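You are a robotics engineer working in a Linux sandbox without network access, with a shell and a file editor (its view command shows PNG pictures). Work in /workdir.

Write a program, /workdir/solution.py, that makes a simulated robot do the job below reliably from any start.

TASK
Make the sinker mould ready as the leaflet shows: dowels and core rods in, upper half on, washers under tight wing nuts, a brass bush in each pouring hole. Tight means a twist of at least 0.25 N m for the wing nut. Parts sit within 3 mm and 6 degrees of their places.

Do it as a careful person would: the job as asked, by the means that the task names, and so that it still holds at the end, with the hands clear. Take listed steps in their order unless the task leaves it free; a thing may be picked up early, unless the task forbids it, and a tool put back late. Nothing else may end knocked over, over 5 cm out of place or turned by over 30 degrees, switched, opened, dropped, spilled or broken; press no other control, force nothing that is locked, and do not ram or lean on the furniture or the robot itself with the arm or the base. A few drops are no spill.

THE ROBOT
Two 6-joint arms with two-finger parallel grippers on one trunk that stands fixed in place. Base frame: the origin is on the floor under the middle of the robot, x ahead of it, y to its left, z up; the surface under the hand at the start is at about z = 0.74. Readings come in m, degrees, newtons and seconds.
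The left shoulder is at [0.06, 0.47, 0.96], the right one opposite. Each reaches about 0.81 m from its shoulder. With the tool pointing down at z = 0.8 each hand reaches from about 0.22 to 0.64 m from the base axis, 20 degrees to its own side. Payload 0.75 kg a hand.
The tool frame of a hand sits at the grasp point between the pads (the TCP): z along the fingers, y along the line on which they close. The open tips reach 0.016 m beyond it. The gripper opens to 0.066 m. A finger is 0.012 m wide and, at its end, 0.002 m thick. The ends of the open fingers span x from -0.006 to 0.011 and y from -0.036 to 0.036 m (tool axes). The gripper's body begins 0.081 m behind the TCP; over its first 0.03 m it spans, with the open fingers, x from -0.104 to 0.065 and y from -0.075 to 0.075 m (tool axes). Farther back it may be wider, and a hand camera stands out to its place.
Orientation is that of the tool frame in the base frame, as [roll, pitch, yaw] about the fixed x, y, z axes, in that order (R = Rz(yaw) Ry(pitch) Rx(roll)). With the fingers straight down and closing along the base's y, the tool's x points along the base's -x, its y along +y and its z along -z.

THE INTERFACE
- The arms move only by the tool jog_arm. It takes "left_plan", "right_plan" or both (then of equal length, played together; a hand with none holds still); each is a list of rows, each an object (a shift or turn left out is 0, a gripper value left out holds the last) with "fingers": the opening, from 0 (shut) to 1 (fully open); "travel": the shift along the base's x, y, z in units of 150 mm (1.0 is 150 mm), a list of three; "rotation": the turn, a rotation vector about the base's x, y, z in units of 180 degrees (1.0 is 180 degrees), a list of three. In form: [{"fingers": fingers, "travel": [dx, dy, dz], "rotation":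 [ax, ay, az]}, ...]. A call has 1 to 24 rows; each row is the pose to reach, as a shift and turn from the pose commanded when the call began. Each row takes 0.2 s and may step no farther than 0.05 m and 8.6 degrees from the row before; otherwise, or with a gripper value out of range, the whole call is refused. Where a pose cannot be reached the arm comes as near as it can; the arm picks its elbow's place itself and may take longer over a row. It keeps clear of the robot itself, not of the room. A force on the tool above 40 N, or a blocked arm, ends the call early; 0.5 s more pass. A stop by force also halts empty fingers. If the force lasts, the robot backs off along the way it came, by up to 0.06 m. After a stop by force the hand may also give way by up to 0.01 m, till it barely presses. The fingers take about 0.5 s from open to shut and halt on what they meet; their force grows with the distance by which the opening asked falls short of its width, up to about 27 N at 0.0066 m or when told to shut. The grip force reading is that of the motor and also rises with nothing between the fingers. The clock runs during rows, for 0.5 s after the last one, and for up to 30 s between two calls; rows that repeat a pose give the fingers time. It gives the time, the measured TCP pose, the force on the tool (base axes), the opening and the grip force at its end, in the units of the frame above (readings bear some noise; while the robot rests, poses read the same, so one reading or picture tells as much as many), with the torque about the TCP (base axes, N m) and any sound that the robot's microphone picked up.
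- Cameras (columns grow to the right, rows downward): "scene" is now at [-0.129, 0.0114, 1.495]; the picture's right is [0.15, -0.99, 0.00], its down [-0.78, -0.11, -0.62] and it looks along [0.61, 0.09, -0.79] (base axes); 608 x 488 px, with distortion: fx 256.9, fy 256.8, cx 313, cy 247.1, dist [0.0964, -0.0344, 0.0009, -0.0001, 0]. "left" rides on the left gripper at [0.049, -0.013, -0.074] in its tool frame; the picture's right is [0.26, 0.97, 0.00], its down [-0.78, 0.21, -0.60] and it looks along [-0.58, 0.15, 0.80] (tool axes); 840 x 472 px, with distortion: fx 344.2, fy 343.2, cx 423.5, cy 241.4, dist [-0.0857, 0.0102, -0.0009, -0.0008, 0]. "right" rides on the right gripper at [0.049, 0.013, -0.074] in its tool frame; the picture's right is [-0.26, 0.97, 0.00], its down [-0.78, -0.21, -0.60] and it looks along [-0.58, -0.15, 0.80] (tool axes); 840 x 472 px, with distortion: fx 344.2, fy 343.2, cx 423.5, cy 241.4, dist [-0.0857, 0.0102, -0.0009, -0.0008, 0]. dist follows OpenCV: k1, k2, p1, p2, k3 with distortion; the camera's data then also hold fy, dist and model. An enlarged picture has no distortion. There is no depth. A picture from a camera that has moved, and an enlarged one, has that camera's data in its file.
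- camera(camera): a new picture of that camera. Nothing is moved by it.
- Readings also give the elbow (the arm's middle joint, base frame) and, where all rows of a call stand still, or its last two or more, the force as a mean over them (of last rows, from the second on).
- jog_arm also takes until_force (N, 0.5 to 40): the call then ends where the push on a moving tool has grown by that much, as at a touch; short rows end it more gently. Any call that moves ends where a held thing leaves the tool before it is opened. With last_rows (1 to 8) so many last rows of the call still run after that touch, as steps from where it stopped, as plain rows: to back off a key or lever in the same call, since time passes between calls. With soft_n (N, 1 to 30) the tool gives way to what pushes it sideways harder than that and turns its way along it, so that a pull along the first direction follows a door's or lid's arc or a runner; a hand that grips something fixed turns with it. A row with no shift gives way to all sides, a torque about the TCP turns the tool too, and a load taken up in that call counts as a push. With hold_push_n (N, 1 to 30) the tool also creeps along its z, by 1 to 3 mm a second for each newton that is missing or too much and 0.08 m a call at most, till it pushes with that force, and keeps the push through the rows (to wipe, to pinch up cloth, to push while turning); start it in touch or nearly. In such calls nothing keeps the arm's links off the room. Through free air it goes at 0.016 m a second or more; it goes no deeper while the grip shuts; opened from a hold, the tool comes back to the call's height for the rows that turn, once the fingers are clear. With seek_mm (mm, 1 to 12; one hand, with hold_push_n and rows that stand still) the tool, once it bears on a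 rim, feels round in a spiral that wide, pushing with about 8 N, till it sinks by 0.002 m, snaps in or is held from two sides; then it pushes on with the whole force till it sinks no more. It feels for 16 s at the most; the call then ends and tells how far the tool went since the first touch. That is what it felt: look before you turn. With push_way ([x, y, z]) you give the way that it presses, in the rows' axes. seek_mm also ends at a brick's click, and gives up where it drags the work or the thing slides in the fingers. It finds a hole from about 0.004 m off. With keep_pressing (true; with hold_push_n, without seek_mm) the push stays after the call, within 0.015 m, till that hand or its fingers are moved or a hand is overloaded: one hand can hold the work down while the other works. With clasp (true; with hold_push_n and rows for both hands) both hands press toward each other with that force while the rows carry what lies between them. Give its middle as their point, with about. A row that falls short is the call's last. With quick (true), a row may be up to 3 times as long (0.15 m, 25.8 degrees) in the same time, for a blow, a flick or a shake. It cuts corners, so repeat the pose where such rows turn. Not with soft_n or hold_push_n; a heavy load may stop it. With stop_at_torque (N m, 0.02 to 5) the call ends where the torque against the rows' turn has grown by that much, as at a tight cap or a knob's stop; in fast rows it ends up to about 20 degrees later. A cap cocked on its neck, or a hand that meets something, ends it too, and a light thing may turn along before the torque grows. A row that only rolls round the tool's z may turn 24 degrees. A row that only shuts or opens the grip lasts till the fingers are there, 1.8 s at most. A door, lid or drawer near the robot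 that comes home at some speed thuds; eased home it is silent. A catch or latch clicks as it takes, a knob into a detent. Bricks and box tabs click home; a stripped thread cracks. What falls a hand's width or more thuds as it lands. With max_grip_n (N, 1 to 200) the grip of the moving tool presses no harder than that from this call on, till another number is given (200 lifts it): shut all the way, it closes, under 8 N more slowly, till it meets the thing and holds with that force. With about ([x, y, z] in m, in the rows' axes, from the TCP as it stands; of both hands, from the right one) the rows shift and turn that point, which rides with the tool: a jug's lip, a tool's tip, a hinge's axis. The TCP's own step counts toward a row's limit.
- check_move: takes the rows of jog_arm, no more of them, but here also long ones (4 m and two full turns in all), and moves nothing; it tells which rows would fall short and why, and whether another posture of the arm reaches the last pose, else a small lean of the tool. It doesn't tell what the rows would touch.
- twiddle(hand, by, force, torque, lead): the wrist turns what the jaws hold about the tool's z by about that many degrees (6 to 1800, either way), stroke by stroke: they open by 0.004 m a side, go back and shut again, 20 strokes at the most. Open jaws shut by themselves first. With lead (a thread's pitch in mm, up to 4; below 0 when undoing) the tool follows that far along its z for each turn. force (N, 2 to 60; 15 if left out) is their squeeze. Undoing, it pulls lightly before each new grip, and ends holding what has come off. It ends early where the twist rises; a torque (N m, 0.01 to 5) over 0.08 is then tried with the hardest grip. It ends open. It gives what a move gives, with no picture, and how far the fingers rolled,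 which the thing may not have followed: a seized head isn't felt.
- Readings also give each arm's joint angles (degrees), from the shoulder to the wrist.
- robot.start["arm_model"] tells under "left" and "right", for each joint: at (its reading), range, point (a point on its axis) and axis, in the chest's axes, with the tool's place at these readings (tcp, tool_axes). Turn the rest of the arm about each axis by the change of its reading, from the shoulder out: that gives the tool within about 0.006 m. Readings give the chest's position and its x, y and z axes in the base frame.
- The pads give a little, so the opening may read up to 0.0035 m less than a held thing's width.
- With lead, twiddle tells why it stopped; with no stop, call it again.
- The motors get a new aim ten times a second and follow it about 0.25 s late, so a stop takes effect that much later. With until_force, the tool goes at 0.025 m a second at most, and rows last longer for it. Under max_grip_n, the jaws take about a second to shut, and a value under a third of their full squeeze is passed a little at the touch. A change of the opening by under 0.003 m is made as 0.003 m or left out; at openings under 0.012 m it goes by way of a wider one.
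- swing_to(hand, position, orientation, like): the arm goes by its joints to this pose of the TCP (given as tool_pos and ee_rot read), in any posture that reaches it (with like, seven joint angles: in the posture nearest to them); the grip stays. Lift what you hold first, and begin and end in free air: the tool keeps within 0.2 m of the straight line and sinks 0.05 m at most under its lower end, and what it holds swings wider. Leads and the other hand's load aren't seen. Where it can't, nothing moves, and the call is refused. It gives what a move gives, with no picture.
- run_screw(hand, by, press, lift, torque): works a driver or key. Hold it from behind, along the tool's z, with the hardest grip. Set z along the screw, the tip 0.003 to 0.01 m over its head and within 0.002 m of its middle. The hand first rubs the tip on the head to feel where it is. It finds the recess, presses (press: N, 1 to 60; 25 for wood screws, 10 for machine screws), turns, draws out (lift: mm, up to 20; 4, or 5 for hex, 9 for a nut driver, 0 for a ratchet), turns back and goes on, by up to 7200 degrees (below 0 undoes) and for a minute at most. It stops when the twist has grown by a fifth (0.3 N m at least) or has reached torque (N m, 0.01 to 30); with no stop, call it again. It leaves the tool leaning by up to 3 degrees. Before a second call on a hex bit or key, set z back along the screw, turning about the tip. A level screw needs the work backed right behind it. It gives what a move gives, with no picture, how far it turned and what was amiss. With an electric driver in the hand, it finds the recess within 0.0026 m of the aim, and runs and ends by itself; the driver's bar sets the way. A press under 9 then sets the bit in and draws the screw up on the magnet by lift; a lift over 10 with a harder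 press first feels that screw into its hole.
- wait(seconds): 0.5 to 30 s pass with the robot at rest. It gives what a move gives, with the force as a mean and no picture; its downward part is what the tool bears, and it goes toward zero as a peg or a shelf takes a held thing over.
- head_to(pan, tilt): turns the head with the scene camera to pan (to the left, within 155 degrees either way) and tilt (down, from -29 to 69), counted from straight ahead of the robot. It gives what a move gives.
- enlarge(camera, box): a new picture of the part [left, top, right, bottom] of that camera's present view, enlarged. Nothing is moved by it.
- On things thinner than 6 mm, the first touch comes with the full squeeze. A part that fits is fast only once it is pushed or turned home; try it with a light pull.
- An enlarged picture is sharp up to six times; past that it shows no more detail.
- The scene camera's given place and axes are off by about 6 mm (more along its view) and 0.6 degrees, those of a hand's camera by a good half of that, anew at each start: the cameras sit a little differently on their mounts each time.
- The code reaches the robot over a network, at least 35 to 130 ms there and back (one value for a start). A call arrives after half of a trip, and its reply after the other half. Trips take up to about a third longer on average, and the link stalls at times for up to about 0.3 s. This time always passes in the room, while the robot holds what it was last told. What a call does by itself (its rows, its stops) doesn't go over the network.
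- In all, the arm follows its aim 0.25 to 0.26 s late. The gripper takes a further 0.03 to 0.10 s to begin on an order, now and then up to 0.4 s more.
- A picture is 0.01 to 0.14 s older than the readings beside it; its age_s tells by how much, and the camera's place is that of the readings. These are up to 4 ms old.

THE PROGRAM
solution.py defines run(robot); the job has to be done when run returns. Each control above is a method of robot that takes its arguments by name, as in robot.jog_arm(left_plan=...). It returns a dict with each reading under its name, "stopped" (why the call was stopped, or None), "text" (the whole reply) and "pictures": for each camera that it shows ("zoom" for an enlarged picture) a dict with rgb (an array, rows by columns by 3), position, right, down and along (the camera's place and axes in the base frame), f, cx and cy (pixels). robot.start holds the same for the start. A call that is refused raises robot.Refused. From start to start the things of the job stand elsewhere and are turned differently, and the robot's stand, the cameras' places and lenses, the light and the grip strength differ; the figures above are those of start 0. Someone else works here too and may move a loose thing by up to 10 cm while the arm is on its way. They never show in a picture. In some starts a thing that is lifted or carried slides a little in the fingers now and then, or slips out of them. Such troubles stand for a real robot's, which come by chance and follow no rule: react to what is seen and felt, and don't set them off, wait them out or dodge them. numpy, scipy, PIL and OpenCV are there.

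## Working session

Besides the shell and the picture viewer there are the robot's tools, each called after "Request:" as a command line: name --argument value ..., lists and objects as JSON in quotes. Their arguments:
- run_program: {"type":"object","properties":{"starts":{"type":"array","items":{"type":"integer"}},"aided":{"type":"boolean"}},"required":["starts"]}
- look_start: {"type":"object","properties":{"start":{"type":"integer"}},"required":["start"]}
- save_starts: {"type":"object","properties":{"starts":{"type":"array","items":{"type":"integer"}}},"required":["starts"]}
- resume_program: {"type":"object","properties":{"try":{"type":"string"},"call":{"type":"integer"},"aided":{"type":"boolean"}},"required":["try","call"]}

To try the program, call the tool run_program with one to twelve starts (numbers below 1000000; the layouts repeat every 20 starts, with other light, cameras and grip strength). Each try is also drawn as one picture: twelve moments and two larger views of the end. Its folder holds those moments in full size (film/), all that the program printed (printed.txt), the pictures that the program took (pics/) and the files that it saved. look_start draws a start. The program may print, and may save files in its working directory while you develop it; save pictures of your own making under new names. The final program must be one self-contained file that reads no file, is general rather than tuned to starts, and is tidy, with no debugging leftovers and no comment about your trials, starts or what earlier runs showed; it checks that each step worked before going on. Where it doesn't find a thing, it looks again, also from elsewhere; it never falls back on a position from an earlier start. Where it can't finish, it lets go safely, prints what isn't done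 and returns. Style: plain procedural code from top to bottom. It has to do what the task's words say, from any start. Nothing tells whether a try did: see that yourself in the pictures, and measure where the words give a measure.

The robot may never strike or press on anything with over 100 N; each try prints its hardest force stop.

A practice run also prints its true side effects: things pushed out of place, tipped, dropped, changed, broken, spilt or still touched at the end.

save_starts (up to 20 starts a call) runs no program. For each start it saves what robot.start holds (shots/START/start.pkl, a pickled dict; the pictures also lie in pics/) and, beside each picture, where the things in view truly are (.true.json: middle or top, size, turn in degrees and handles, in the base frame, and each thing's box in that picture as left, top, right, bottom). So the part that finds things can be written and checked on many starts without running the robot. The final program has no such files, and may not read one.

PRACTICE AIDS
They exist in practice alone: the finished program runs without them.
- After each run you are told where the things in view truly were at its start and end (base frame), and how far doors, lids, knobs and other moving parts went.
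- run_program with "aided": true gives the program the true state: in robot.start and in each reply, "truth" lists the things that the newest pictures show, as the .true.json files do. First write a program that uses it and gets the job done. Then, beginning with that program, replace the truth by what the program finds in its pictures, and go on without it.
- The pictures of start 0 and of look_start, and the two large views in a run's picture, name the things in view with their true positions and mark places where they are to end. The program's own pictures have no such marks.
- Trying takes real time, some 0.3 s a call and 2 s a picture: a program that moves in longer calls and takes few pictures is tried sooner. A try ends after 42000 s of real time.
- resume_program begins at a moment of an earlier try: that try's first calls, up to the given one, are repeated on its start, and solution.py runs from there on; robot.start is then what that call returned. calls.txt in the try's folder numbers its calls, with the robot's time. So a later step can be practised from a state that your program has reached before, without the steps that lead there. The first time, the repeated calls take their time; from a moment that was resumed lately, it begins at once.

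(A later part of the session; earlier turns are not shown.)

Request:
run_program --starts '[332,333,334,335,336,337,338,339,341,343,351,358]'

```text
start 332: the program ran to its end; ended at 1520 s after 1122 calls; force stops 0; side effects: none; picture: runs/051_start332/film.png
truly, at the start (base frame, m): sinker mould base middle [0.449, -0.074, 0.77], turned -10.0 degrees; core rod middle [0.455, 0.39, 0.758], turned -37.0 degrees; brass sprue bush middle [0.562, 0.138, 0.763], turned -175.0 degrees; core rod middle [0.355, 0.382, 0.746], turned 152.0 degrees; brass sprue bush middle [0.63, 0.365, 0.751], turned -89.0 degrees; core rod middle [0.444, 0.265, 0.758], turned -90.0 degrees; brass sprue bush middle [0.555, 0.265, 0.765], turned -90.0 degrees; core rod middle [0.444, 0.219, 0.758], turned -90.0 degrees; brass sprue bush middle [0.423, 0.302, 0.763], turned 148.0 degrees; core rod middle [0.444, 0.173, 0.758], turned -90.0 degrees; brass sprue bush middle [0.529, 0.175, 0.763], turned -172.0 degrees; upper mould half middle [0.561, -0.326, 0.76], turned -90.0 degrees; steel dowel middle [0.416, -0.408, 0.767], turned -28.0 degrees; thick washer middle [0.431, -0.235, 0.761], turned -90.0 degrees; steel dowel middle [0.366, -0.346, 0.755], turned -84.0 degrees; thick washer middle [0.431, -0.295, 0.761], turned -90.0 degrees
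truly, at the end (base frame, m): sinker mould base middle [0.345, -0.01, 0.77], turned 89.0 degrees; core rod middle [0.34, -0.009, 0.772], turned 89.0 degrees; brass sprue bush middle [0.328, -0.042, 0.791], turned -130.0 degrees; core rod middle [0.338, -0.077, 0.772], turned 89.0 degrees; brass sprue bush middle [0.327, -0.077, 0.791], turned -126.0 degrees; core rod middle [0.34, -0.043, 0.772], turned 89.0 degrees; brass sprue bush middle [0.328, -0.009, 0.791], turned -134.0 degrees; core rod middle [0.342, 0.059, 0.772], turned 89.0 degrees; brass sprue bush middle [0.329, 0.025, 0.791], turned 116.0 degrees; core rod middle [0.341, 0.025, 0.772], turned 88.0 degrees; brass sprue bush middle [0.33, 0.06, 0.791], turned 155.0 degrees; upper mould half middle [0.328, -0.008, 0.78], turned 89.0 degrees; steel dowel middle [0.31, -0.098, 0.772], turned 88.0 degrees; thick washer middle [0.33, 0.097, 0.79], turned 160.0 degrees; steel dowel middle [0.314, 0.08, 0.772], turned -167.0 degrees; thick washer middle [0.325, -0.115, 0.79], turned -52.0 degrees
the left arm stopped: stopped in row 9 (left hand): the held thing left the tool; the commanded pose is now the measured one
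The mould is ready.

start 333: the program ran to its end; ended at 1472 s after 1078 calls; force stops 0; side effects: none; picture: runs/051_start333/film.png
truly, at the start (base frame, m): sinker mould base middle [0.488, -0.031, 0.77], turned -35.0 degrees; core rod middle [0.45, 0.36, 0.758], turned -88.0 degrees; brass sprue bush middle [0.482, 0.444, 0.751], turned -21.0 degrees; core rod middle [0.452, 0.314, 0.758], turned -88.0 degrees; brass sprue bush middle [0.634, 0.393, 0.751], turned 91.0 degrees; core rod middle [0.453, 0.268, 0.758], turned -88.0 degrees; brass sprue bush middle [0.564, 0.272, 0.765], turned -88.0 degrees; core rod middle [0.455, 0.222, 0.758], turned -88.0 degrees; brass sprue bush middle [0.565, 0.226, 0.765], turned -88.0 degrees; core rod middle [0.418, 0.177, 0.758], turned -65.0 degrees; brass sprue bush middle [0.523, 0.192, 0.763], turned 168.0 degrees; upper mould half middle [0.555, -0.325, 0.76], turned -90.0 degrees; steel dowel middle [0.474, -0.421, 0.767], turned -73.0 degrees; thick washer middle [0.425, -0.235, 0.761], turned -90.0 degrees; steel dowel middle [0.355, -0.39, 0.755], turned -4.0 degrees; thick washer middle [0.425, -0.295, 0.761], turned -90.0 degrees
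truly, at the end (base frame, m): sinker mould base middle [0.356, -0.006, 0.77], turned -91.0 degrees; core rod middle [0.36, -0.074, 0.772], turned -90.0 degrees; brass sprue bush middle [0.375, -0.04, 0.791], turned 130.0 degrees; core rod middle [0.36, -0.006, 0.772], turned -91.0 degrees; brass sprue bush middle [0.374, -0.073, 0.791], turned -59.0 degrees; core rod middle [0.363, 0.062, 0.772], turned -91.0 degrees; brass sprue bush middle [0.376, 0.063, 0.791], turned -121.0 degrees; core rod middle [0.361, 0.028, 0.772], turned -91.0 degrees; brass sprue bush middle [0.375, -0.005, 0.791], turned -152.0 degrees; core rod middle [0.36, -0.04, 0.772], turned -91.0 degrees; brass sprue bush middle [0.375, 0.029, 0.791], turned 137.0 degrees; upper mould half middle [0.375, -0.005, 0.78], turned -91.0 degrees; steel dowel middle [0.388, -0.095, 0.772], turned -26.0 degrees; thick washer middle [0.376, 0.099, 0.79], turned -179.0 degrees; thick washer middle [0.373, -0.112, 0.79], turned -61.0 degrees; wing nut middle [0.373, -0.112, 0.803], turned -31.0 degrees
The mould is ready.

start 334: the program ran to its end; ended at 1333 s after 950 calls; force stops 0; side effects: none; picture: runs/051_start334/film.png
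truly, at the start (base frame, m): sinker mould base middle [0.463, -0.018, 0.77], turned 86.0 degrees; core rod middle [0.413, 0.368, 0.758], turned -139.0 degrees; brass sprue bush middle [0.517, 0.323, 0.763], turned 58.0 degrees; core rod middle [0.523, 0.43, 0.751], turned -7.0 degrees; brass sprue bush middle [0.368, 0.128, 0.751], turned 143.0 degrees; core rod middle [0.444, 0.265, 0.758], turned -90.0 degrees; brass sprue bush middle [0.555, 0.265, 0.765], turned -90.0 degrees; core rod middle [0.444, 0.219, 0.758], turned -90.0 degrees; brass sprue bush middle [0.555, 0.219, 0.765], turned -90.0 degrees; core rod middle [0.444, 0.173, 0.758], turned -90.0 degrees; brass sprue bush middle [0.593, 0.42, 0.751], turned 0.0 degrees; upper mould half middle [0.555, -0.325, 0.76], turned -90.0 degrees; steel dowel middle [0.496, -0.314, 0.767], turned -9.0 degrees; thick washer middle [0.425, -0.235, 0.761], turned -90.0 degrees; steel dowel middle [0.474, -0.417, 0.767], turned 94.0 degrees; thick washer middle [0.425, -0.295, 0.761], turned -90.0 degrees
truly, at the end (base frame, m): sinker mould base middle [0.392, -0.016, 0.77], turned 64.0 degrees; core rod middle [0.373, -0.044, 0.772], turned 64.0 degrees; brass sprue bush middle [0.391, 0.022, 0.791], turned 22.0 degrees; core rod middle [0.358, -0.075, 0.772], turned 64.0 degrees; brass sprue bush middle [0.362, -0.039, 0.791], turned -113.0 degrees; core rod middle [0.417, 0.047, 0.772], turned 64.0 degrees; brass sprue bush middle [0.377, -0.008, 0.791], turned -168.0 degrees; core rod middle [0.403, 0.016, 0.772], turned 64.0 degrees; brass sprue bush middle [0.407, 0.053, 0.791], turned -146.0 degrees; core rod middle [0.388, -0.014, 0.772], turned 64.0 degrees; brass sprue bush middle [0.346, -0.07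, 0.791], turned -128.0 degrees; upper mould half middle [0.377, -0.009, 0.78], turned 64.0 degrees; steel dowel middle [0.324, -0.082, 0.772], turned 56.0 degrees; thick washer middle [0.422, 0.087, 0.79], turned -175.0 degrees; steel dowel middle [0.402, 0.078, 0.772], turned -41.0 degrees; thick washer middle [0.329, -0.104, 0.79], turned -65.0 degrees
The mould is ready.

start 335: the program ran to its end; ended at 1369 s after 962 calls; force stops 0; side effects: none; picture: runs/051_start335/film.png
truly, at the start (base frame, m): sinker mould base middle [0.398, 0.07, 0.77], turned 95.0 degrees; core rod middle [0.366, 0.441, 0.758], turned -163.0 degrees; brass sprue bush middle [0.462, 0.439, 0.763], turned 139.0 degrees; core rod middle [0.477, 0.533, 0.751], turned -5.0 degrees; brass sprue bush middle [0.573, 0.482, 0.751], turned 88.0 degrees; core rod middle [0.389, 0.37, 0.758], turned -91.0 degrees; brass sprue bush middle [0.499, 0.369, 0.765], turned -91.0 degrees; core rod middle [0.388, 0.324, 0.758], turned -91.0 degrees; brass sprue bush middle [0.412, 0.416, 0.763], turned -3.0 degrees; core rod middle [0.388, 0.278, 0.758], turned -91.0 degrees; brass sprue bush middle [0.411, 0.453, 0.763], turned -179.0 degrees; upper mould half middle [0.501, -0.226, 0.76], turned -87.0 degrees; steel dowel middle [0.347, -0.311, 0.767], turned -63.0 degrees; thick washer middle [0.367, -0.142, 0.761], turned -87.0 degrees; thick washer middle [0.37, -0.202, 0.761], turned -87.0 degrees; wing nut middle [0.443, -0.294, 0.76], turned 109.0 degrees
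truly, at the end (base frame, m): sinker mould base middle [0.317, 0.047, 0.77], turned 96.0 degrees; core rod middle [0.319, -0.021, 0.772], turned 97.0 degrees; brass sprue bush middle [0.302, 0.011, 0.791], turned 85.0 degrees; core rod middle [0.305, 0.114, 0.772], turned 96.0 degrees; brass sprue bush middle [0.306, -0.023, 0.791], turned -15.0 degrees; core rod middle [0.308, 0.08, 0.772], turned 96.0 degrees; brass sprue bush middle [0.299, 0.045, 0.791], turned -143.0 degrees; core rod middle [0.314, 0.047, 0.772], turned 96.0 degrees; brass sprue bush middle [0.295, 0.078, 0.791], turned -17.0 degrees; core rod middle [0.315, 0.012, 0.772], turned 96.0 degrees; brass sprue bush middle [0.292, 0.113, 0.791], turned 118.0 degrees; upper mould half middle [0.299, 0.045, 0.78], turned 96.0 degrees; steel dowel middle [0.293, -0.045, 0.772], turned 142.0 degrees; thick washer middle [0.31, -0.061, 0.79], turned -53.0 degrees; wing nut middle [0.288, 0.15, 0.803], turned -91.0 degrees; wing nut middle [0.31, -0.061, 0.803], turned -162.0 degrees
The mould is ready.

start 336: the program ran to its end; ended at 1800 s after 1286 calls; force stops 2, the hardest at 40 N; side effects: none; picture: runs/051_start336/film.png
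truly, at the start (base frame, m): sinker mould base middle [0.531, 0.017, 0.77], turned -68.0 degrees; core rod middle [0.67, 0.426, 0.746], turned -104.0 degrees; brass sprue bush middle [0.458, 0.407, 0.763], turned 138.0 degrees; core rod middle [0.536, 0.472, 0.746], turned -9.0 degrees; brass sprue bush middle [0.419, 0.346, 0.752], turned 168.0 degrees; core rod middle [0.494, 0.315, 0.758], turned -90.0 degrees; brass sprue bush middle [0.605, 0.315, 0.765], turned -90.0 degrees; core rod middle [0.494, 0.269, 0.758], turned -90.0 degrees; brass sprue bush middle [0.416, 0.242, 0.751], turned 11.0 degrees; core rod middle [0.531, 0.22, 0.758], turned -96.0 degrees; brass sprue bush middle [0.605, 0.223, 0.765], turned -90.0 degrees; upper mould half middle [0.609, -0.284, 0.76], turned -90.0 degrees; steel dowel middle [0.417, -0.293, 0.745], turned 91.0 degrees; thick washer middle [0.479, -0.193, 0.761], turned -90.0 degrees; steel dowel middle [0.471, -0.379, 0.767], turned -124.0 degrees; thick washer middle [0.479, -0.253, 0.761], turned -90.0 degrees
truly, at the end (base frame, m): sinker mould base middle [0.387, 0.012, 0.77], turned -90.0 degrees; core rod middle [0.39, -0.056, 0.772], turned 179.0 degrees; brass sprue bush middle [0.405, 0.045, 0.791], turned 77.0 degrees; core rod middle [0.391, -0.022, 0.772], turned -1.0 degrees; brass sprue bush middle [0.404, -0.057, 0.791], turned -83.0 degrees; core rod middle [0.391, 0.046, 0.772], turned -91.0 degrees; brass sprue bush middle [0.404, 0.011, 0.791], turned -148.0 degrees; core rod middle [0.392, 0.012, 0.772], turned -90.0 degrees; brass sprue bush middle [0.405, 0.079, 0.791], turned -49.0 degrees; core rod middle [0.391, 0.079, 0.772], turned -90.0 degrees; brass sprue bush middle [0.404,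 -0.023, 0.791], turned -152.0 degrees; upper mould half middle [0.405, 0.012, 0.78], turned -91.0 degrees; steel dowel middle [0.421, 0.1, 0.772], turned -11.0 degrees; thick washer middle [0.406, 0.117, 0.79], turned -162.0 degrees; steel dowel middle [0.419, -0.078, 0.772], turned -83.0 degrees; thick washer middle [0.403, -0.094, 0.79], turned -60.0 degrees
the left arm stopped: stopped in row 3 (left hand): the force on the tool passed its limit at 40 N (the readings are from after the stop); the commanded pose is now the measured one
the left arm stopped: stopped in row 3 (left hand): the force on the tool passed its limit at 40 N (the readings are from after the stop); the commanded pose is now the measured one
the base is not where it was
The mould is ready.

start 337: the program ran to its end; ended at 1612 s after 1196 calls; force stops 0; side effects: none; picture: runs/051_start337/film.png
truly, at the start (base frame, m): sinker mould base middle [0.453, -0.012, 0.77], turned 147.0 degrees; core rod middle [0.394, 0.407, 0.758], turned -90.0 degrees; brass sprue bush middle [0.301, 0.382, 0.751], turned -88.0 degrees; core rod middle [0.557, 0.457, 0.746], turned -87.0 degrees; brass sprue bush middle [0.369, 0.444, 0.763], turned 136.0 degrees; core rod middle [0.394, 0.315, 0.758], turned -90.0 degrees; brass sprue bush middle [0.505, 0.315, 0.765], turned -90.0 degrees; core rod middle [0.394, 0.269, 0.758], turned -90.0 degrees; brass sprue bush middle [0.471, 0.43, 0.763], turned 160.0 degrees; core rod middle [0.394, 0.223, 0.758], turned -90.0 degrees; brass sprue bush middle [0.42, 0.364, 0.763], turned -106.0 degrees; upper mould half middle [0.505, -0.275, 0.76], turned -90.0 degrees; steel dowel middle [0.417, -0.368, 0.767], turned 51.0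 degrees; thick washer middle [0.375, -0.185, 0.761], turned -90.0 degrees; steel dowel middle [0.434, -0.221, 0.767], turned -83.0 degrees; thick washer middle [0.375, -0.245, 0.761], turned -90.0 degrees
truly, at the end (base frame, m): sinker mould base middle [0.311, 0.027, 0.77], turned 85.0 degrees; core rod middle [0.311, 0.095, 0.772], turned 86.0 degrees; brass sprue bush middle [0.288, -0.04, 0.791], turned -33.0 degrees; core rod middle [0.299, -0.041, 0.772], turned 86.0 degrees; brass sprue bush middle [0.299, 0.096, 0.791], turned 41.0 degrees; core rod middle [0.303, -0.007, 0.772], turned 85.0 degrees; brass sprue bush middle [0.29, -0.005, 0.791], turned -136.0 degrees; core rod middle [0.306, 0.027, 0.772], turned 86.0 degrees; brass sprue bush middle [0.293, 0.028, 0.791], turned 97.0 degrees; core rod middle [0.309, 0.061, 0.772], turned 85.0 degrees; brass sprue bush middle [0.296, 0.062, 0.791], turned -173.0 degrees; upper mould half middle [0.293, 0.028, 0.78], turned 85.0 degrees; steel dowel middle [0.27, -0.059, 0.772], turned 166.0 degrees; thick washer middle [0.302, 0.134, 0.79], turned 157.0 degrees; steel dowel middle [0.286, 0.118, 0.772], turned -126.0 degrees; thick washer middle [0.283, -0.078, 0.79], turned -37.0 degrees
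the fingers do not get down to the rod
the fingers do not get down to the rod
the fingers do not get down to the rod
the fingers do not get down to the rod
the fingers do not get down to the rod
the fingers do not get down to the rod
The mould is ready.

start 338: the program ran to its end; ended at 1375 s after 982 calls; force stops 0; side effects: none; picture: runs/051_start338/film.png
truly, at the start (base frame, m): sinker mould base middle [0.439, -0.023, 0.77], turned -143.0 degrees; core rod middle [0.482, 0.113, 0.746], turned 105.0 degrees; brass sprue bush middle [0.37, 0.341, 0.763], turned 0.0 degrees; core rod middle [0.466, 0.416, 0.758], turned -24.0 degrees; brass sprue bush middle [0.42, 0.177, 0.763], turned -153.0 degrees; core rod middle [0.394, 0.265, 0.758], turned -90.0 degrees; brass sprue bush middle [0.505, 0.265, 0.765], turned -90.0 degrees; core rod middle [0.394, 0.219, 0.758], turned -90.0 degrees; brass sprue bush middle [0.372, 0.388, 0.763], turned 174.0 degrees; core rod middle [0.315, 0.208, 0.746], turned 175.0 degrees; brass sprue bush middle [0.472, 0.182, 0.763], turned -68.0 degrees; upper mould half middle [0.307, -0.422, 0.755], turned -83.0 degrees; steel dowel middle [0.493, -0.352, 0.767], turned -12.0 degrees; thick washer middle [0.375, -0.235, 0.761], turned -90.0 degrees; steel dowel middle [0.463, -0.352, 0.767], turned 167.0 degrees; thick washer middle [0.375, -0.295, 0.761], turned -90.0 degrees
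truly, at the end (base frame, m): sinker mould base middle [0.334, -0.007, 0.77], turned -109.0 degrees; core rod middle [0.316, -0.072, 0.772], turned -109.0 degrees; brass sprue bush middle [0.341, -0.045, 0.791], turned 100.0 degrees; core rod middle [0.339, -0.009, 0.772], turned -109.0 degrees; brass sprue bush middle [0.374, 0.052, 0.791], turned 138.0 degrees; core rod middle [0.361, 0.056, 0.772], turned -109.0 degrees; brass sprue bush middle [0.363, 0.019, 0.791], turned -123.0 degrees; core rod middle [0.351, 0.024, 0.772], turned -110.0 degrees; brass sprue bush middle [0.352, -0.012, 0.791], turned -94.0 degrees; core rod middle [0.328, -0.041, 0.772], turned -109.0 degrees; brass sprue bush middle [0.329, -0.076, 0.791], turned 88.0 degrees; upper mould half middle [0.352, -0.012, 0.78], turned -109.0 degrees; steel dowel middle [0.395, 0.066, 0.772], turned -115.0 degrees; thick washer middle [0.387, 0.087, 0.79], turned -168.0 degrees; steel dowel middle [0.336, -0.102, 0.772], turned -13.0 degrees; thick washer middle [0.316, -0.112, 0.79], turned -70.0 degrees
The mould is ready.

start 339: the program ran to its end; ended at 1533 s after 1137 calls; force stops 0; side effects: none; picture: runs/051_start339/film.png
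truly, at the start (base frame, m): sinker mould base middle [0.44, -0.011, 0.77], turned 164.0 degrees; core rod middle [0.425, 0.384, 0.758], turned -46.0 degrees; brass sprue bush middle [0.316, 0.296, 0.751], turned 35.0 degrees; core rod middle [0.356, 0.352, 0.758], turned -175.0 degrees; brass sprue bush middle [0.573, 0.369, 0.751], turned -90.0 degrees; core rod middle [0.394, 0.265, 0.758], turned -90.0 degrees; brass sprue bush middle [0.505, 0.265, 0.765], turned -90.0 degrees; core rod middle [0.394, 0.219, 0.758], turned -90.0 degrees; brass sprue bush middle [0.475, 0.195, 0.763], turned 43.0 degrees; core rod middle [0.352, 0.168, 0.758], turned -127.0 degrees; brass sprue bush middle [0.509, 0.112, 0.751], turned -173.0 degrees; upper mould half middle [0.53, -0.392, 0.76], turned 91.0 degrees; steel dowel middle [0.395, -0.412, 0.767], turned 112.0 degrees; thick washer middle [0.381, -0.245, 0.761], turned -89.0 degrees; steel dowel middle [0.307, -0.288, 0.755], turned -175.0 degrees; thick washer middle [0.381, -0.305, 0.761], turned -89.0 degrees
truly, at the end (base frame, m): sinker mould base middle [0.314, -0.011, 0.77], turned 81.0 degrees; core rod middle [0.299, -0.078, 0.772], turned 81.0 degrees; brass sprue bush middle [0.307, 0.058, 0.791], turned -45.0 degrees; core rod middle [0.304, -0.044, 0.772], turned 81.0 degrees; brass sprue bush middle [0.29, -0.043, 0.791], turned 104.0 degrees; core rod middle [0.309, -0.011, 0.772], turned 81.0 degrees; brass sprue bush middle [0.301, 0.024, 0.791], turned -130.0 degrees; core rod middle [0.321, 0.056, 0.772], turned 81.0 degrees; brass sprue bush middle [0.296, -0.01, 0.791], turned -49.0 degrees; core rod middle [0.315, 0.023, 0.772], turned 81.0 degrees; brass sprue bush middle [0.285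, -0.077, 0.791], turned -165.0 degrees; upper mould half middle [0.296, -0.009, 0.78], turned 81.0 degrees; steel dowel middle [0.267, -0.094, 0.772], turned -138.0 degrees; thick washer middle [0.279, -0.113, 0.79], turned -58.0 degrees; steel dowel middle [0.296, 0.081, 0.772], turned 20.0 degrees; thick washer middle [0.314, 0.096, 0.79], turned 116.0 degrees
the left arm stopped: stopped in row 9 (left hand): the held thing left the tool; the commanded pose is now the measured one
The mould is ready.

start 341: the program ran to its end; ended at 1912 s after 1350 calls; force stops 0; side effects: none; picture: runs/051_start341/film.png
truly, at the start (base frame, m): sinker mould base middle [0.5, 0.012, 0.77], turned -12.0 degrees; core rod middle [0.503, 0.426, 0.758], turned -115.0 degrees; brass sprue bush middle [0.575, 0.472, 0.751], turned 2.0 degrees; core rod middle [0.676, 0.424, 0.751], turned -55.0 degrees; brass sprue bush middle [0.478, 0.357, 0.763], turned 145.0 degrees; core rod middle [0.494, 0.315, 0.758], turned -90.0 degrees; brass sprue bush middle [0.605, 0.315, 0.765], turned -90.0 degrees; core rod middle [0.494, 0.269, 0.758], turned -90.0 degrees; brass sprue bush middle [0.408, 0.445, 0.751], turned -88.0 degrees; core rod middle [0.423, 0.209, 0.746], turned -5.0 degrees; brass sprue bush middle [0.585, 0.163, 0.751], turned -179.0 degrees; upper mould half middle [0.561, -0.241, 0.76], turned -80.0 degrees; steel dowel middle [0.678, -0.318, 0.755], turned 129.0 degrees; thick washer middle [0.418, -0.174, 0.761], turned -80.0 degrees; steel dowel middle [0.461, -0.227, 0.767], turned -68.0 degrees; thick washer middle [0.428, -0.233, 0.761], turned -80.0 degrees
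truly, at the end (base frame, m): sinker mould base middle [0.383, 0.023, 0.77], turned 91.0 degrees; core rod middle [0.379, 0.023, 0.772], turned 92.0 degrees; brass sprue bush middle [0.364, 0.092, 0.791], turned -101.0 degrees; core rod middle [0.379, -0.011, 0.772], turned 91.0 degrees; brass sprue bush middle [0.364, 0.058, 0.791], turned 99.0 degrees; core rod middle [0.376, 0.091, 0.772], turned 91.0 degrees; brass sprue bush middle [0.366, -0.011, 0.791], turned -130.0 degrees; core rod middle [0.376, 0.057, 0.772], turned 91.0 degrees; brass sprue bush middle [0.366, 0.023, 0.791], turned 143.0 degrees; core rod middle [0.379, -0.045, 0.772], turned 91.0 degrees; brass sprue bush middle [0.367, -0.045, 0.791], turned -143.0 degrees; upper mould half middle [0.365, 0.024, 0.78], turned 91.0 degrees; thick washer middle [0.363, 0.129, 0.79], turned 168.0 degrees; steel dowel middle [0.352, -0.066, 0.772], turned 45.0 degrees; thick washer middle [0.367, -0.083, 0.79], turned -32.0 degrees; wing nut middle [0.362, 0.129, 0.803], turned 88.0 degrees
the fingers do not get down to the rod
the fingers missed the rod
the bush does not sit right
The mould is ready.

start 343: the program ran to its end; ended at 1461 s after 1081 calls; force stops 0; side effects: none; picture: runs/051_start343/film.png
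truly, at the start (base frame, m): sinker mould base middle [0.529, 0.058, 0.77], turned -90.0 degrees; core rod middle [0.509, 0.48, 0.758], turned -16.0 degrees; brass sprue bush middle [0.424, 0.432, 0.751], turned -97.0 degrees; core rod middle [0.5, 0.406, 0.758], turned -92.0 degrees; brass sprue bush middle [0.409, 0.394, 0.751], turned 88.0 degrees; core rod middle [0.498, 0.36, 0.758], turned -92.0 degrees; brass sprue bush middle [0.609, 0.356, 0.765], turned -92.0 degrees; core rod middle [0.497, 0.314, 0.758], turned -92.0 degrees; brass sprue bush middle [0.608, 0.31, 0.765], turned -92.0 degrees; core rod middle [0.43, 0.51, 0.758], turned 36.0 degrees; brass sprue bush middle [0.557, 0.519, 0.751], turned -177.0 degrees; upper mould half middle [0.605, -0.225, 0.76], turned -90.0 degrees; steel dowel middle [0.666, -0.29, 0.745], turned 90.0 degrees; thick washer middle [0.475, -0.135, 0.761], turned -90.0 degrees; steel dowel middle [0.692, -0.269, 0.755], turned -62.0 degrees; thick washer middle [0.475, -0.195, 0.761], turned -90.0 degrees
truly, at the end (base frame, m): sinker mould base middle [0.39, 0.053, 0.77], turned -94.0 degrees; core rod middle [0.393, 0.019, 0.772], turned -94.0 degrees; brass sprue bush middle [0.413, 0.119, 0.791], turned -161.0 degrees; core rod middle [0.398, 0.087, 0.772], turned -95.0 degrees; brass sprue bush middle [0.408, 0.052, 0.791], turned 32.0 degrees; core rod middle [0.399, 0.121, 0.772], turned -95.0 degrees; brass sprue bush middle [0.411, 0.086, 0.791], turned -123.0 degrees; core rod middle [0.394, 0.053, 0.772], turned -95.0 degrees; brass sprue bush middle [0.405, 0.018, 0.791], turned -135.0 degrees; core rod middle [0.39, -0.015, 0.772], turned -95.0 degrees; brass sprue bush middle [0.402, -0.016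, 0.791], turned 37.0 degrees; upper mould half middle [0.407, 0.052, 0.78], turned -94.0 degrees; thick washer middle [0.416, 0.157, 0.79], turned -136.0 degrees; steel dowel middle [0.416, -0.038, 0.772], turned 73.0 degrees; thick washer middle [0.4, -0.054, 0.79], turned -75.0 degrees; wing nut middle [0.4, -0.054, 0.803], turned -171.0 degrees
The mould is ready.

start 351: the program ran to its end; ended at 1406 s after 1038 calls; force stops 0; side effects: none; picture: runs/051_start351/film.png
truly, at the start (base frame, m): sinker mould base middle [0.527, -0.035, 0.77], turned -88.0 degrees; core rod middle [0.408, 0.397, 0.758], turned -46.0 degrees; brass sprue bush middle [0.591, 0.378, 0.763], turned 5.0 degrees; core rod middle [0.445, 0.327, 0.758], turned -93.0 degrees; brass sprue bush middle [0.522, 0.438, 0.751], turned -14.0 degrees; core rod middle [0.444, 0.265, 0.758], turned -90.0 degrees; brass sprue bush middle [0.555, 0.265, 0.765], turned -90.0 degrees; core rod middle [0.444, 0.219, 0.758], turned -90.0 degrees; brass sprue bush middle [0.517, 0.209, 0.763], turned 95.0 degrees; core rod middle [0.353, 0.125, 0.751], turned 122.0 degrees; brass sprue bush middle [0.562, 0.126, 0.754], turned 158.0 degrees; upper mould half middle [0.555, -0.325, 0.76], turned -90.0 degrees; steel dowel middle [0.437, -0.358, 0.767], turned -168.0 degrees; thick washer middle [0.425, -0.235, 0.761], turned -90.0 degrees; steel dowel middle [0.497, -0.272, 0.767], turned -49.0 degrees; thick washer middle [0.425, -0.295, 0.761], turned -90.0 degrees
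truly, at the end (base frame, m): sinker mould base middle [0.366, -0.002, 0.77], turned -100.0 degrees; core rod middle [0.359, -0.07, 0.772], turned -100.0 degrees; brass sprue bush middle [0.395, 0.061, 0.791], turned -85.0 degrees; core rod middle [0.382, 0.064, 0.772], turned -100.0 degrees; brass sprue bush middle [0.378, -0.04, 0.791], turned -41.0 degrees; core rod middle [0.377, 0.03, 0.772], turned -100.0 degrees; brass sprue bush middle [0.389, 0.028, 0.791], turned -121.0 degrees; core rod middle [0.37, -0.003, 0.772], turned -100.0 degrees; brass sprue bush middle [0.371, -0.073, 0.791], turned 160.0 degrees; core rod middle [0.366, -0.037, 0.772], turned -100.0 degrees; brass sprue bush middle [0.384, -0.006, 0.791], turned -89.0 degrees; upper mould half middle [0.383, -0.006, 0.78], turned -100.0 degrees; steel dowel middle [0.383, -0.096, 0.772], turned -145.0 degrees; thick washer middle [0.401, 0.099, 0.79], turned -179.0 degrees; steel dowel middle [0.414, 0.08, 0.772], turned -73.0 degrees; thick washer middle [0.365, -0.11, 0.79], turned -59.0 degrees
the rod is not where it was
The mould is ready.

start 358: the program ran to its end; ended at 1417 s after 1040 calls; force stops 2, the hardest at 40 N; side effects: none; picture: runs/051_start358/film.png
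truly, at the start (base frame, m): sinker mould base middle [0.439, -0.023, 0.77], turned -143.0 degrees; core rod middle [0.482, 0.113, 0.746], turned 105.0 degrees; brass sprue bush middle [0.37, 0.341, 0.763], turned 1.0 degrees; core rod middle [0.466, 0.416, 0.758], turned -24.0 degrees; brass sprue bush middle [0.42, 0.177, 0.763], turned -152.0 degrees; core rod middle [0.394, 0.265, 0.758], turned -90.0 degrees; brass sprue bush middle [0.505, 0.265, 0.765], turned -90.0 degrees; core rod middle [0.394, 0.219, 0.758], turned -90.0 degrees; brass sprue bush middle [0.372, 0.388, 0.763], turned 175.0 degrees; core rod middle [0.315, 0.208, 0.746], turned 175.0 degrees; brass sprue bush middle [0.472, 0.182, 0.763], turned -68.0 degrees; upper mould half middle [0.307, -0.422, 0.755], turned -83.0 degrees; steel dowel middle [0.493, -0.352, 0.767], turned -12.0 degrees; thick washer middle [0.375, -0.235, 0.761], turned -90.0 degrees; steel dowel middle [0.463, -0.352, 0.767], turned 167.0 degrees; thick washer middle [0.375, -0.295, 0.761], turned -90.0 degrees
truly, at the end (base frame, m): sinker mould base middle [0.325, -0.008, 0.77], turned -101.0 degrees; core rod middle [0.322, -0.043, 0.772], turned -102.0 degrees; brass sprue bush middle [0.329, -0.079, 0.791], turned 108.0 degrees; core rod middle [0.336, 0.024, 0.772], turned -101.0 degrees; brass sprue bush middle [0.343, -0.012, 0.791], turned 168.0 degrees; core rod middle [0.33, -0.01, 0.772], turned -102.0 degrees; brass sprue bush middle [0.35, 0.021, 0.791], turned -123.0 degrees; core rod middle [0.344, 0.057, 0.772], turned -101.0 degrees; brass sprue bush middle [0.336, -0.046, 0.791], turned -77.0 degrees; core rod middle [0.316, -0.076, 0.772], turned -102.0 degrees; brass sprue bush middle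 [0.357, 0.054, 0.791], turned -139.0 degrees; upper mould half middle [0.343, -0.012, 0.78], turned -102.0 degrees; steel dowel middle [0.34, -0.102, 0.772], turned 175.0 degrees; thick washer middle [0.321, -0.116, 0.79], turned -71.0 degrees; steel dowel middle [0.375, 0.072, 0.772], turned 83.0 degrees; thick washer middle [0.364, 0.092, 0.79], turned -141.0 degrees
the right arm stopped: stopped in row 3 (right hand): the force on the tool passed its limit at 40 N (the readings are from after the stop); the commanded pose is now the measured one
the right arm stopped: stopped in row 3 (right hand): the force on the tool passed its limit at 40 N (the readings are from after the stop); the commanded pose is now the measured one
The mould is ready.
```

```bash
cd /workdir && cat src/p[1-9]_*.py | cmp - solution.py && echo same && cat dev/ends.py && python3 dev/ends.py 051 && ls runs/051_start336 && ls runs/051_start336/film
```

```text
same
# last hand views of each try of a run: python3 dev/ends.py 050
import sys,glob,cv2,numpy as np
rows=[]
for d in sorted(glob.glob(f'/workdir/runs/{sys.argv[1]}_start*')):
    fs=sorted(glob.glob(d+'/pics/*_zoom.png'),key=lambda f:int(f.split('/')[-1].split('_')[0]))
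    ims=[cv2.resize(cv2.imread(f),(420,236),interpolation=cv2.INTER_AREA) for f in (fs[-2],fs[-1])]
    im=np.hstack(ims); cv2.putText(im,d.split('start')[-1],(4,18),0,.6,(0,255,255),2); rows.append(im)
while len(rows)%2: rows.append(rows[0]*0)
cv2.imwrite('/workdir/m.png',np.vstack([np.hstack(rows[i:i+2]) for i in range(0,len(rows),2)]))
calls.txt
film
film.png
pics
printed.txt
solution.py
00_0s.png
01_59s.png
02_108s.png
03_190s.png
04_298s.png
05_458s.png
06_646s.png
07_759s.png
08_933s.png
09_1212s.png
10_1501s.png
11_1800s.png
```

View /workdir/m.png

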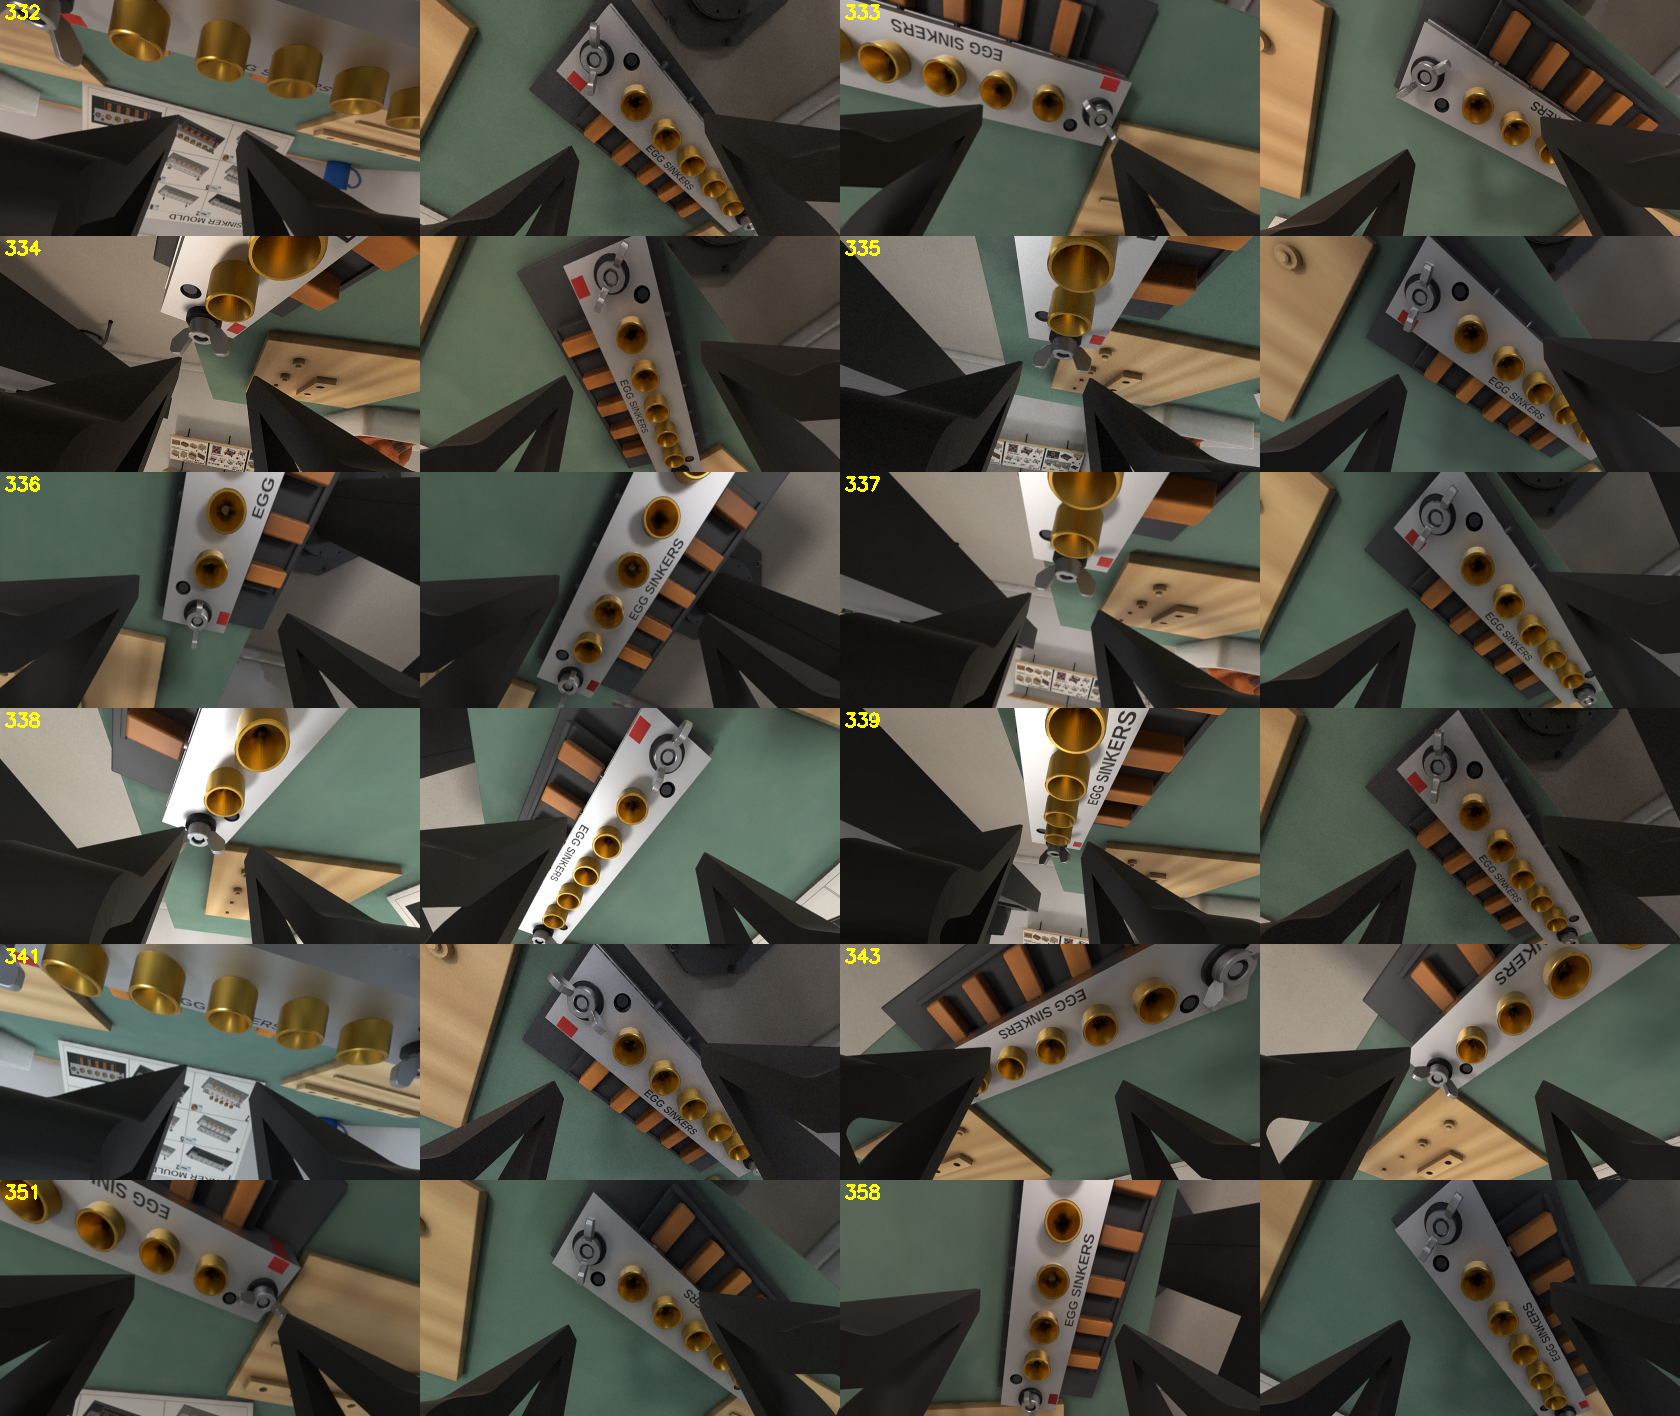

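View /workdir/runs/051_start336/film.png

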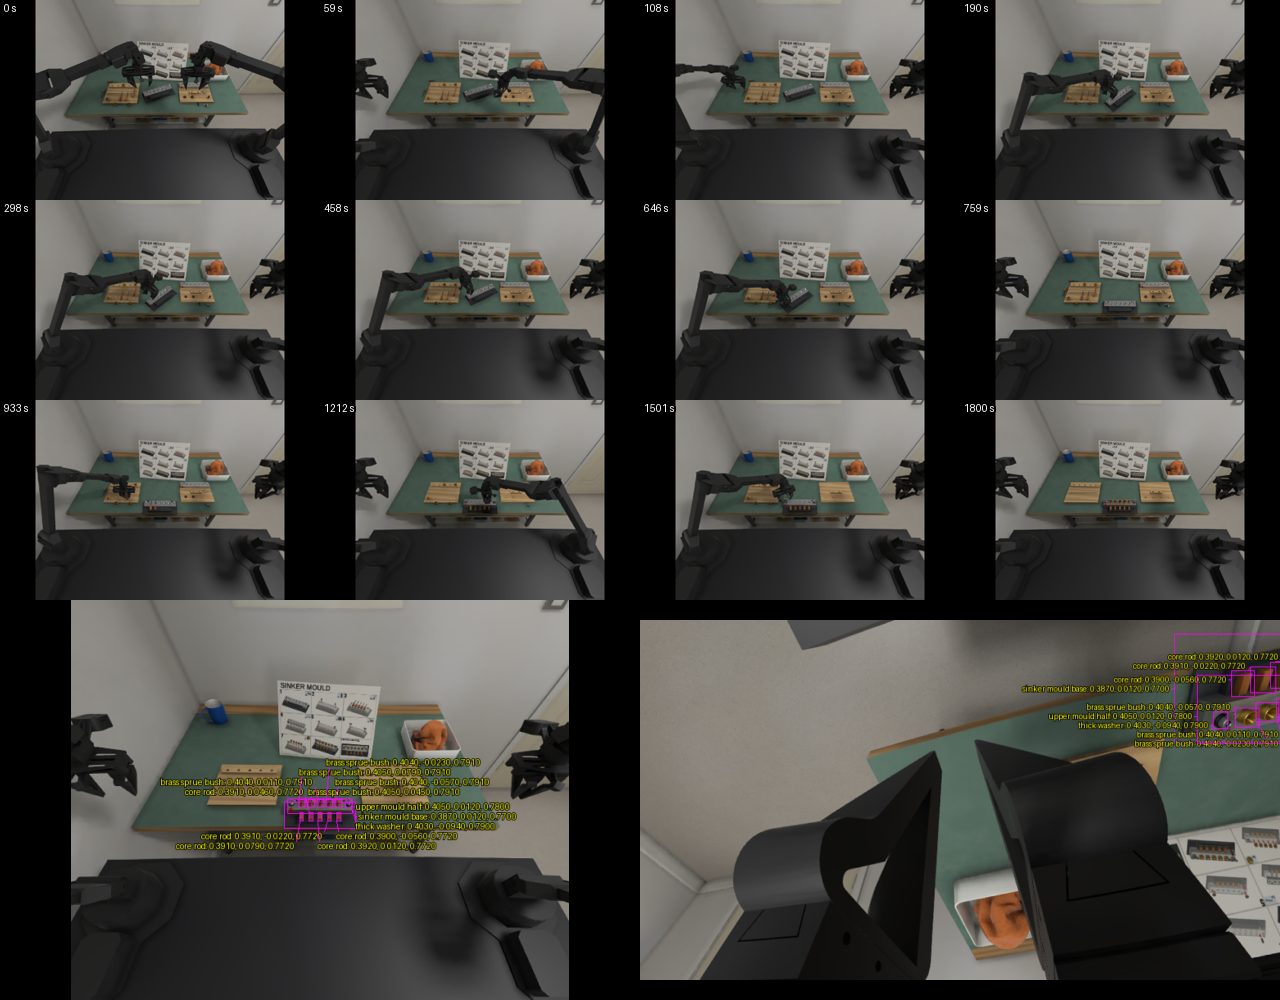

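```bash
cd /workdir && head -5 runs/051_start336/calls.txt | cut -c1-300; echo ...; awk '{print $0}' runs/051_start336/calls.txt | grep -n -i -E "twiddle|torque|stopped" | cut -c1-260 | tail -40; echo; grep -n -i "TIGHT" solution.py
```

```text
1 1.1 s head_to
2 2.3 s jog_arm
3 3.1 s swing_to
4 6.7 s jog_arm
5 7.9 s jog_arm
...

1857:# The torque (N m) to which a nut is tightened; it leaves a margin for the friction in the wrist.
1858:TIGHT = 0.5
2256:def tighten(job, hand):
2259:    while len(torques) < 16 and arm.q[5] < JOINT_HIGH[5] - 4 * DEG and min(torques[-2:]) < TIGHT:
2263:    return min(torques[-2:]) >= TIGHT
2297:    """Turns a started nut down by its wings between loose fingers, and tightens it."""
2308:        tight = twist(job, hand) and tighten(job, hand)
2311:        if tight:
```

```bash
cd /workdir; echo; sed -n 2225,2325p solution.py; echo ...; sed -n 2640,2748p solution.py
```

```text
        T = wound_back(job, hand, over_stud(job, nut, -4 * MM))
        roll = readings_for(job, hand, T)[0][5]
        if abs(roll - arm.q[5]) > 15 * DEG:
            swing(job, hand, np.r_[arm.aim[:5], roll])
        off = apply(tool_of(job, hand), TIP * EZ) - apply(T, TIP * EZ)
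        if np.linalg.norm(off * [1, 1, 0.5]) < 1.5 * MM:
            break
        creep(job, hand, T, TIP * EZ)


def twist(job, hand):
    """Rolls the wrist clockwise to the end of its stroke; tells whether it met a resistance before."""
    arm = job.arms[hand]
    for _ in range(6):
        axis, angles = chain(hand, arm.aim)[0][:3, 2], np.arange(8 * DEG, min(STROKE_END + 4 * DEG - arm.aim[5], 3), 8 * DEG)
        if not len(angles):
            break
        rows = [dict(rotation=list(axis * angle / np.pi)) for angle in angles]
        reply = job.robot.jog_arm(**{hand + "_plan": rows}, stop_at_torque=0.3)
        stopped = reply["stopped"] or ""
        if "torque" in stopped or "left the tool" in stopped:
            note_readings(job, reply)
            swing(job, hand, np.r_[arm.aim[:5], arm.q[5]])
            if "torque" in stopped:
                return True
        else:
            take_reply(job, hand, reply)
            arm.aim = arm.aim + angles[-1] * np.eye(6)[5]
    return False


def tighten(job, hand):
    """Presses on the wings until the wrist steadily bears the torque that is wanted; tells whether it came to that."""
    arm, torques = job.arms[hand], [0]
    while len(torques) < 16 and arm.q[5] < JOINT_HIGH[5] - 4 * DEG and min(torques[-2:]) < TIGHT:
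        swing(job, hand, np.r_[arm.aim[:5], arm.q[5] + 4 * DEG])
        torques.append(arm.torque)
    swing(job, hand, np.r_[arm.aim[:5], arm.q[5] - 3 * DEG])
    return min(torques[-2:]) >= TIGHT


def has_caught(job, hand):
    """Tells by a light pull whether the thread holds the nut."""
    T = tool_of(job, hand)
    for height in (3, 6):
        creep(job, hand, raised(T, height * MM))
        if job.arms[hand].force[2] < -PULL_FELT:
            return True
    return False


def start_nut(job, hand, seat):
    """Sets a held nut on its stud, gives it its first turn and lets go."""
    arm = job.arms[hand]
    nut = arm.held
    for _ in range(4):
        roll = readings_for(job, hand, job.base.T @ seat @ inverse(nut.T))[0][5]
        insert(job, hand, seat @ spin(2, roll + STROKE_END))
        twist(job, hand)
        if has_caught(job, hand):
            break
        lift(job, hand, 0.02)
    else:
        raise Trouble("the nut does not catch")
    local = seat @ pose(7 * MM * EZ) @ spin(2, yaw_of(inverse(job.base.T) @ place_of(job, nut)))
    believe_on_base(job, nut, local, doubt(1, 1))
    arm.held, nut.stud = None, seat
    set_jaws(job, hand, CLEAR_OF_WINGS)
    creep(job, hand, tool_of(job, hand))


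def run_down(job, nut):
    """Turns a started nut down by its wings between loose fingers, and tightens it."""
    above = over_stud(job, nut, 0.025)
    hand = min(HANDS, key=lambda hand: strain(job, hand, np.array([wound_back(job, hand, above)]))[0] + job.arms[hand].parked)
    if np.linalg.norm((tool_of(job, hand) - above)[:3, 3]) > 0.04:
        travel(job, hand, wound_back(job, hand, above), CLEAR_OF_WINGS)
    heights = [on_stud(job, hand, nut, vague=True)]
    while len(heights) < 28 and (len(heights) < 9 or heights[-1] < max(heights[-7:]) - MM):
        straddle(job, hand, nut)
        heights.append(on_stud(job, hand, nut))
        straddle(job, hand, nut)
        set_jaws(job, hand, ROUND_HUB)
        tight = twist(job, hand) and tighten(job, hand)
        nut.T = pose(nut.T[:3, 3]) @ spin(2, yaw_of(tool_of(job, hand)) + WING_PLAY)
        set_jaws(job, hand, CLEAR_OF_WINGS)
        if tight:
            lift(job, hand, 0.03)
            on_stud(job, hand, nut)
            nut.sure = True
            if note_seat(job, nut, [nut.stud]):
                return
            break
    raise Trouble("the nut does not go down")


# ---------------------------------------------------------------- drawing the base

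HARDEST_PULL = 28


...
            if not loose(job, kind):
                search_there(job, kind)
        if kind != "nut" and any(note_seat(job, thing, free_seats(job, kind)) for thing in loose(job, kind)):
            continue
        things = [thing for thing in loose(job, kind) if thing.tries < MOST_TRIES]
        started = [thing for thing in things if thing.stud is not None]
        if not things:
            raise Trouble(f"no {kind} is to be had")
        if started:
            run_down(job, started[0])
        elif not move_part(job, things, free_seats(job, kind)):
            make_room(job, things)


def bring_mould_near(job):
    """Draws the base to where the hands can work on it, after taking the parts on its way aside."""
    before = job.strokes
    while job.strokes < MOST_STROKES and np.linalg.norm(job.base.T[:3, 3] - job.drawn_to) > 0.02:
        strokes = plan_drags(job)
        if not strokes:
            job.drawn_to = job.base.T[:3, 3]
            break
        swept = swept_cells(strokes)
        in_way = [thing for thing in loose(job) if swept.ravel()[cells_of(apply(thing.T, FORMS[thing.kind].point))].any()]
        if not any(move_part(job, [thing], [], cv2.dilate(swept, disc(10))) for thing in in_way if not thing.tries):
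            job.strokes += 1
            drag(job, strokes[0])
        inspect_all(job)
    if job.strokes > before:
        take_stock(job)


def check_seated(job, kind):
    """Looks whether the seated parts of a kind still sit right; one that does not is loose again."""
    view = None
    for thing in sorted(known(job, kind), key=lambda thing: thing.seat[0, 3]):
        seat = min(SEATS[kind], key=lambda seat: np.linalg.norm(gap(seat, thing.seat)[:3]))
        local = seat @ spin(2, yaw_of(inverse(seat) @ thing.seat))
        for tries in range(view is None, 3):
            view = view_from_above(job, (job.base.T @ seat)[:3, 3], anew=tries > 1) if tries else view
            believe_on_base(job, thing, local, SEAT_PLAY[kind])
            thing.sure = not view or bool(follow_up(job, view, thing, (0.3, 1), (3, 10)))
            if note_seat(job, thing, [seat]):
                break
        else:
            thing.sure = False
            raise Trouble(f"a {kind} has left its seat")


def free_hand(job, hand, tries):
    """After a trouble, lifts a hand clear and has it put down what it still holds, less fussily with each try."""
    arm = job.arms[hand]
    if arm.held and not is_gripping(arm):
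        lose(job, arm.held)
        arm.held, arm.load = None, 0
    if not arm.held and is_gripping(arm):
        set_jaws(job, hand, arm.opening + 6 * MM)
    arm.astray |= not arm.parked
    regain(job, hand)
    if arm.held:
        find_held(job, hand, look(job, hand))
        if tries > 3:
            lay_down(job, hand)
        else:
            route = plan_route(job, arm.held.kind, [], tilts=[pose(R=place_of(job, arm.held)[:3, :3])] if tries % 2 else None)
            set_down(job, hand, route, *best_place(job, hand, route))


def do_job(job):
    take_stock(job)
    bring_mould_near(job)
    for kind in PARTS:
        if kind == "upper" and any(not lies_on_mould(job, upper) for upper in loose(job, kind)):
            check_seated(job, "dowel")
            check_seated(job, "rod")
        fit_kind(job, kind)
    check_seated(job, "bush")


def clear_hands(job):
    for tries in range(7):
        try:
            for hand in HANDS:
                free_hand(job, hand, tries)
            for hand in HANDS:
                park(job, hand)
            return
        except (Trouble, job.robot.Refused) as trouble:
            print(trouble)


def run(robot):
    job = new_job(robot)
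    robot.head_to(pan=0, tilt=52)
    most_left, idle = np.inf, 0
    while idle < MOST_IDLE:
        try:
            do_job(job)
            break
        except (Trouble, robot.Refused) as trouble:
            print(trouble)
        left = sum(len(free_seats(job, kind)) for kind in PARTS)
        most_left, idle = min(left, most_left), 0 if left < most_left else idle + 1
        clear_hands(job)
        if idle % 4 == 3 and not any(arm.held for arm in job.arms.values()):
            forget(job)
    clear_hands(job)
    undone = [f"{len(free_seats(job, kind))} {kind}" for kind in PARTS if free_seats(job, kind)]
    print("Not in place: " + ", ".join(undone) if undone else "The mould is ready.")
```

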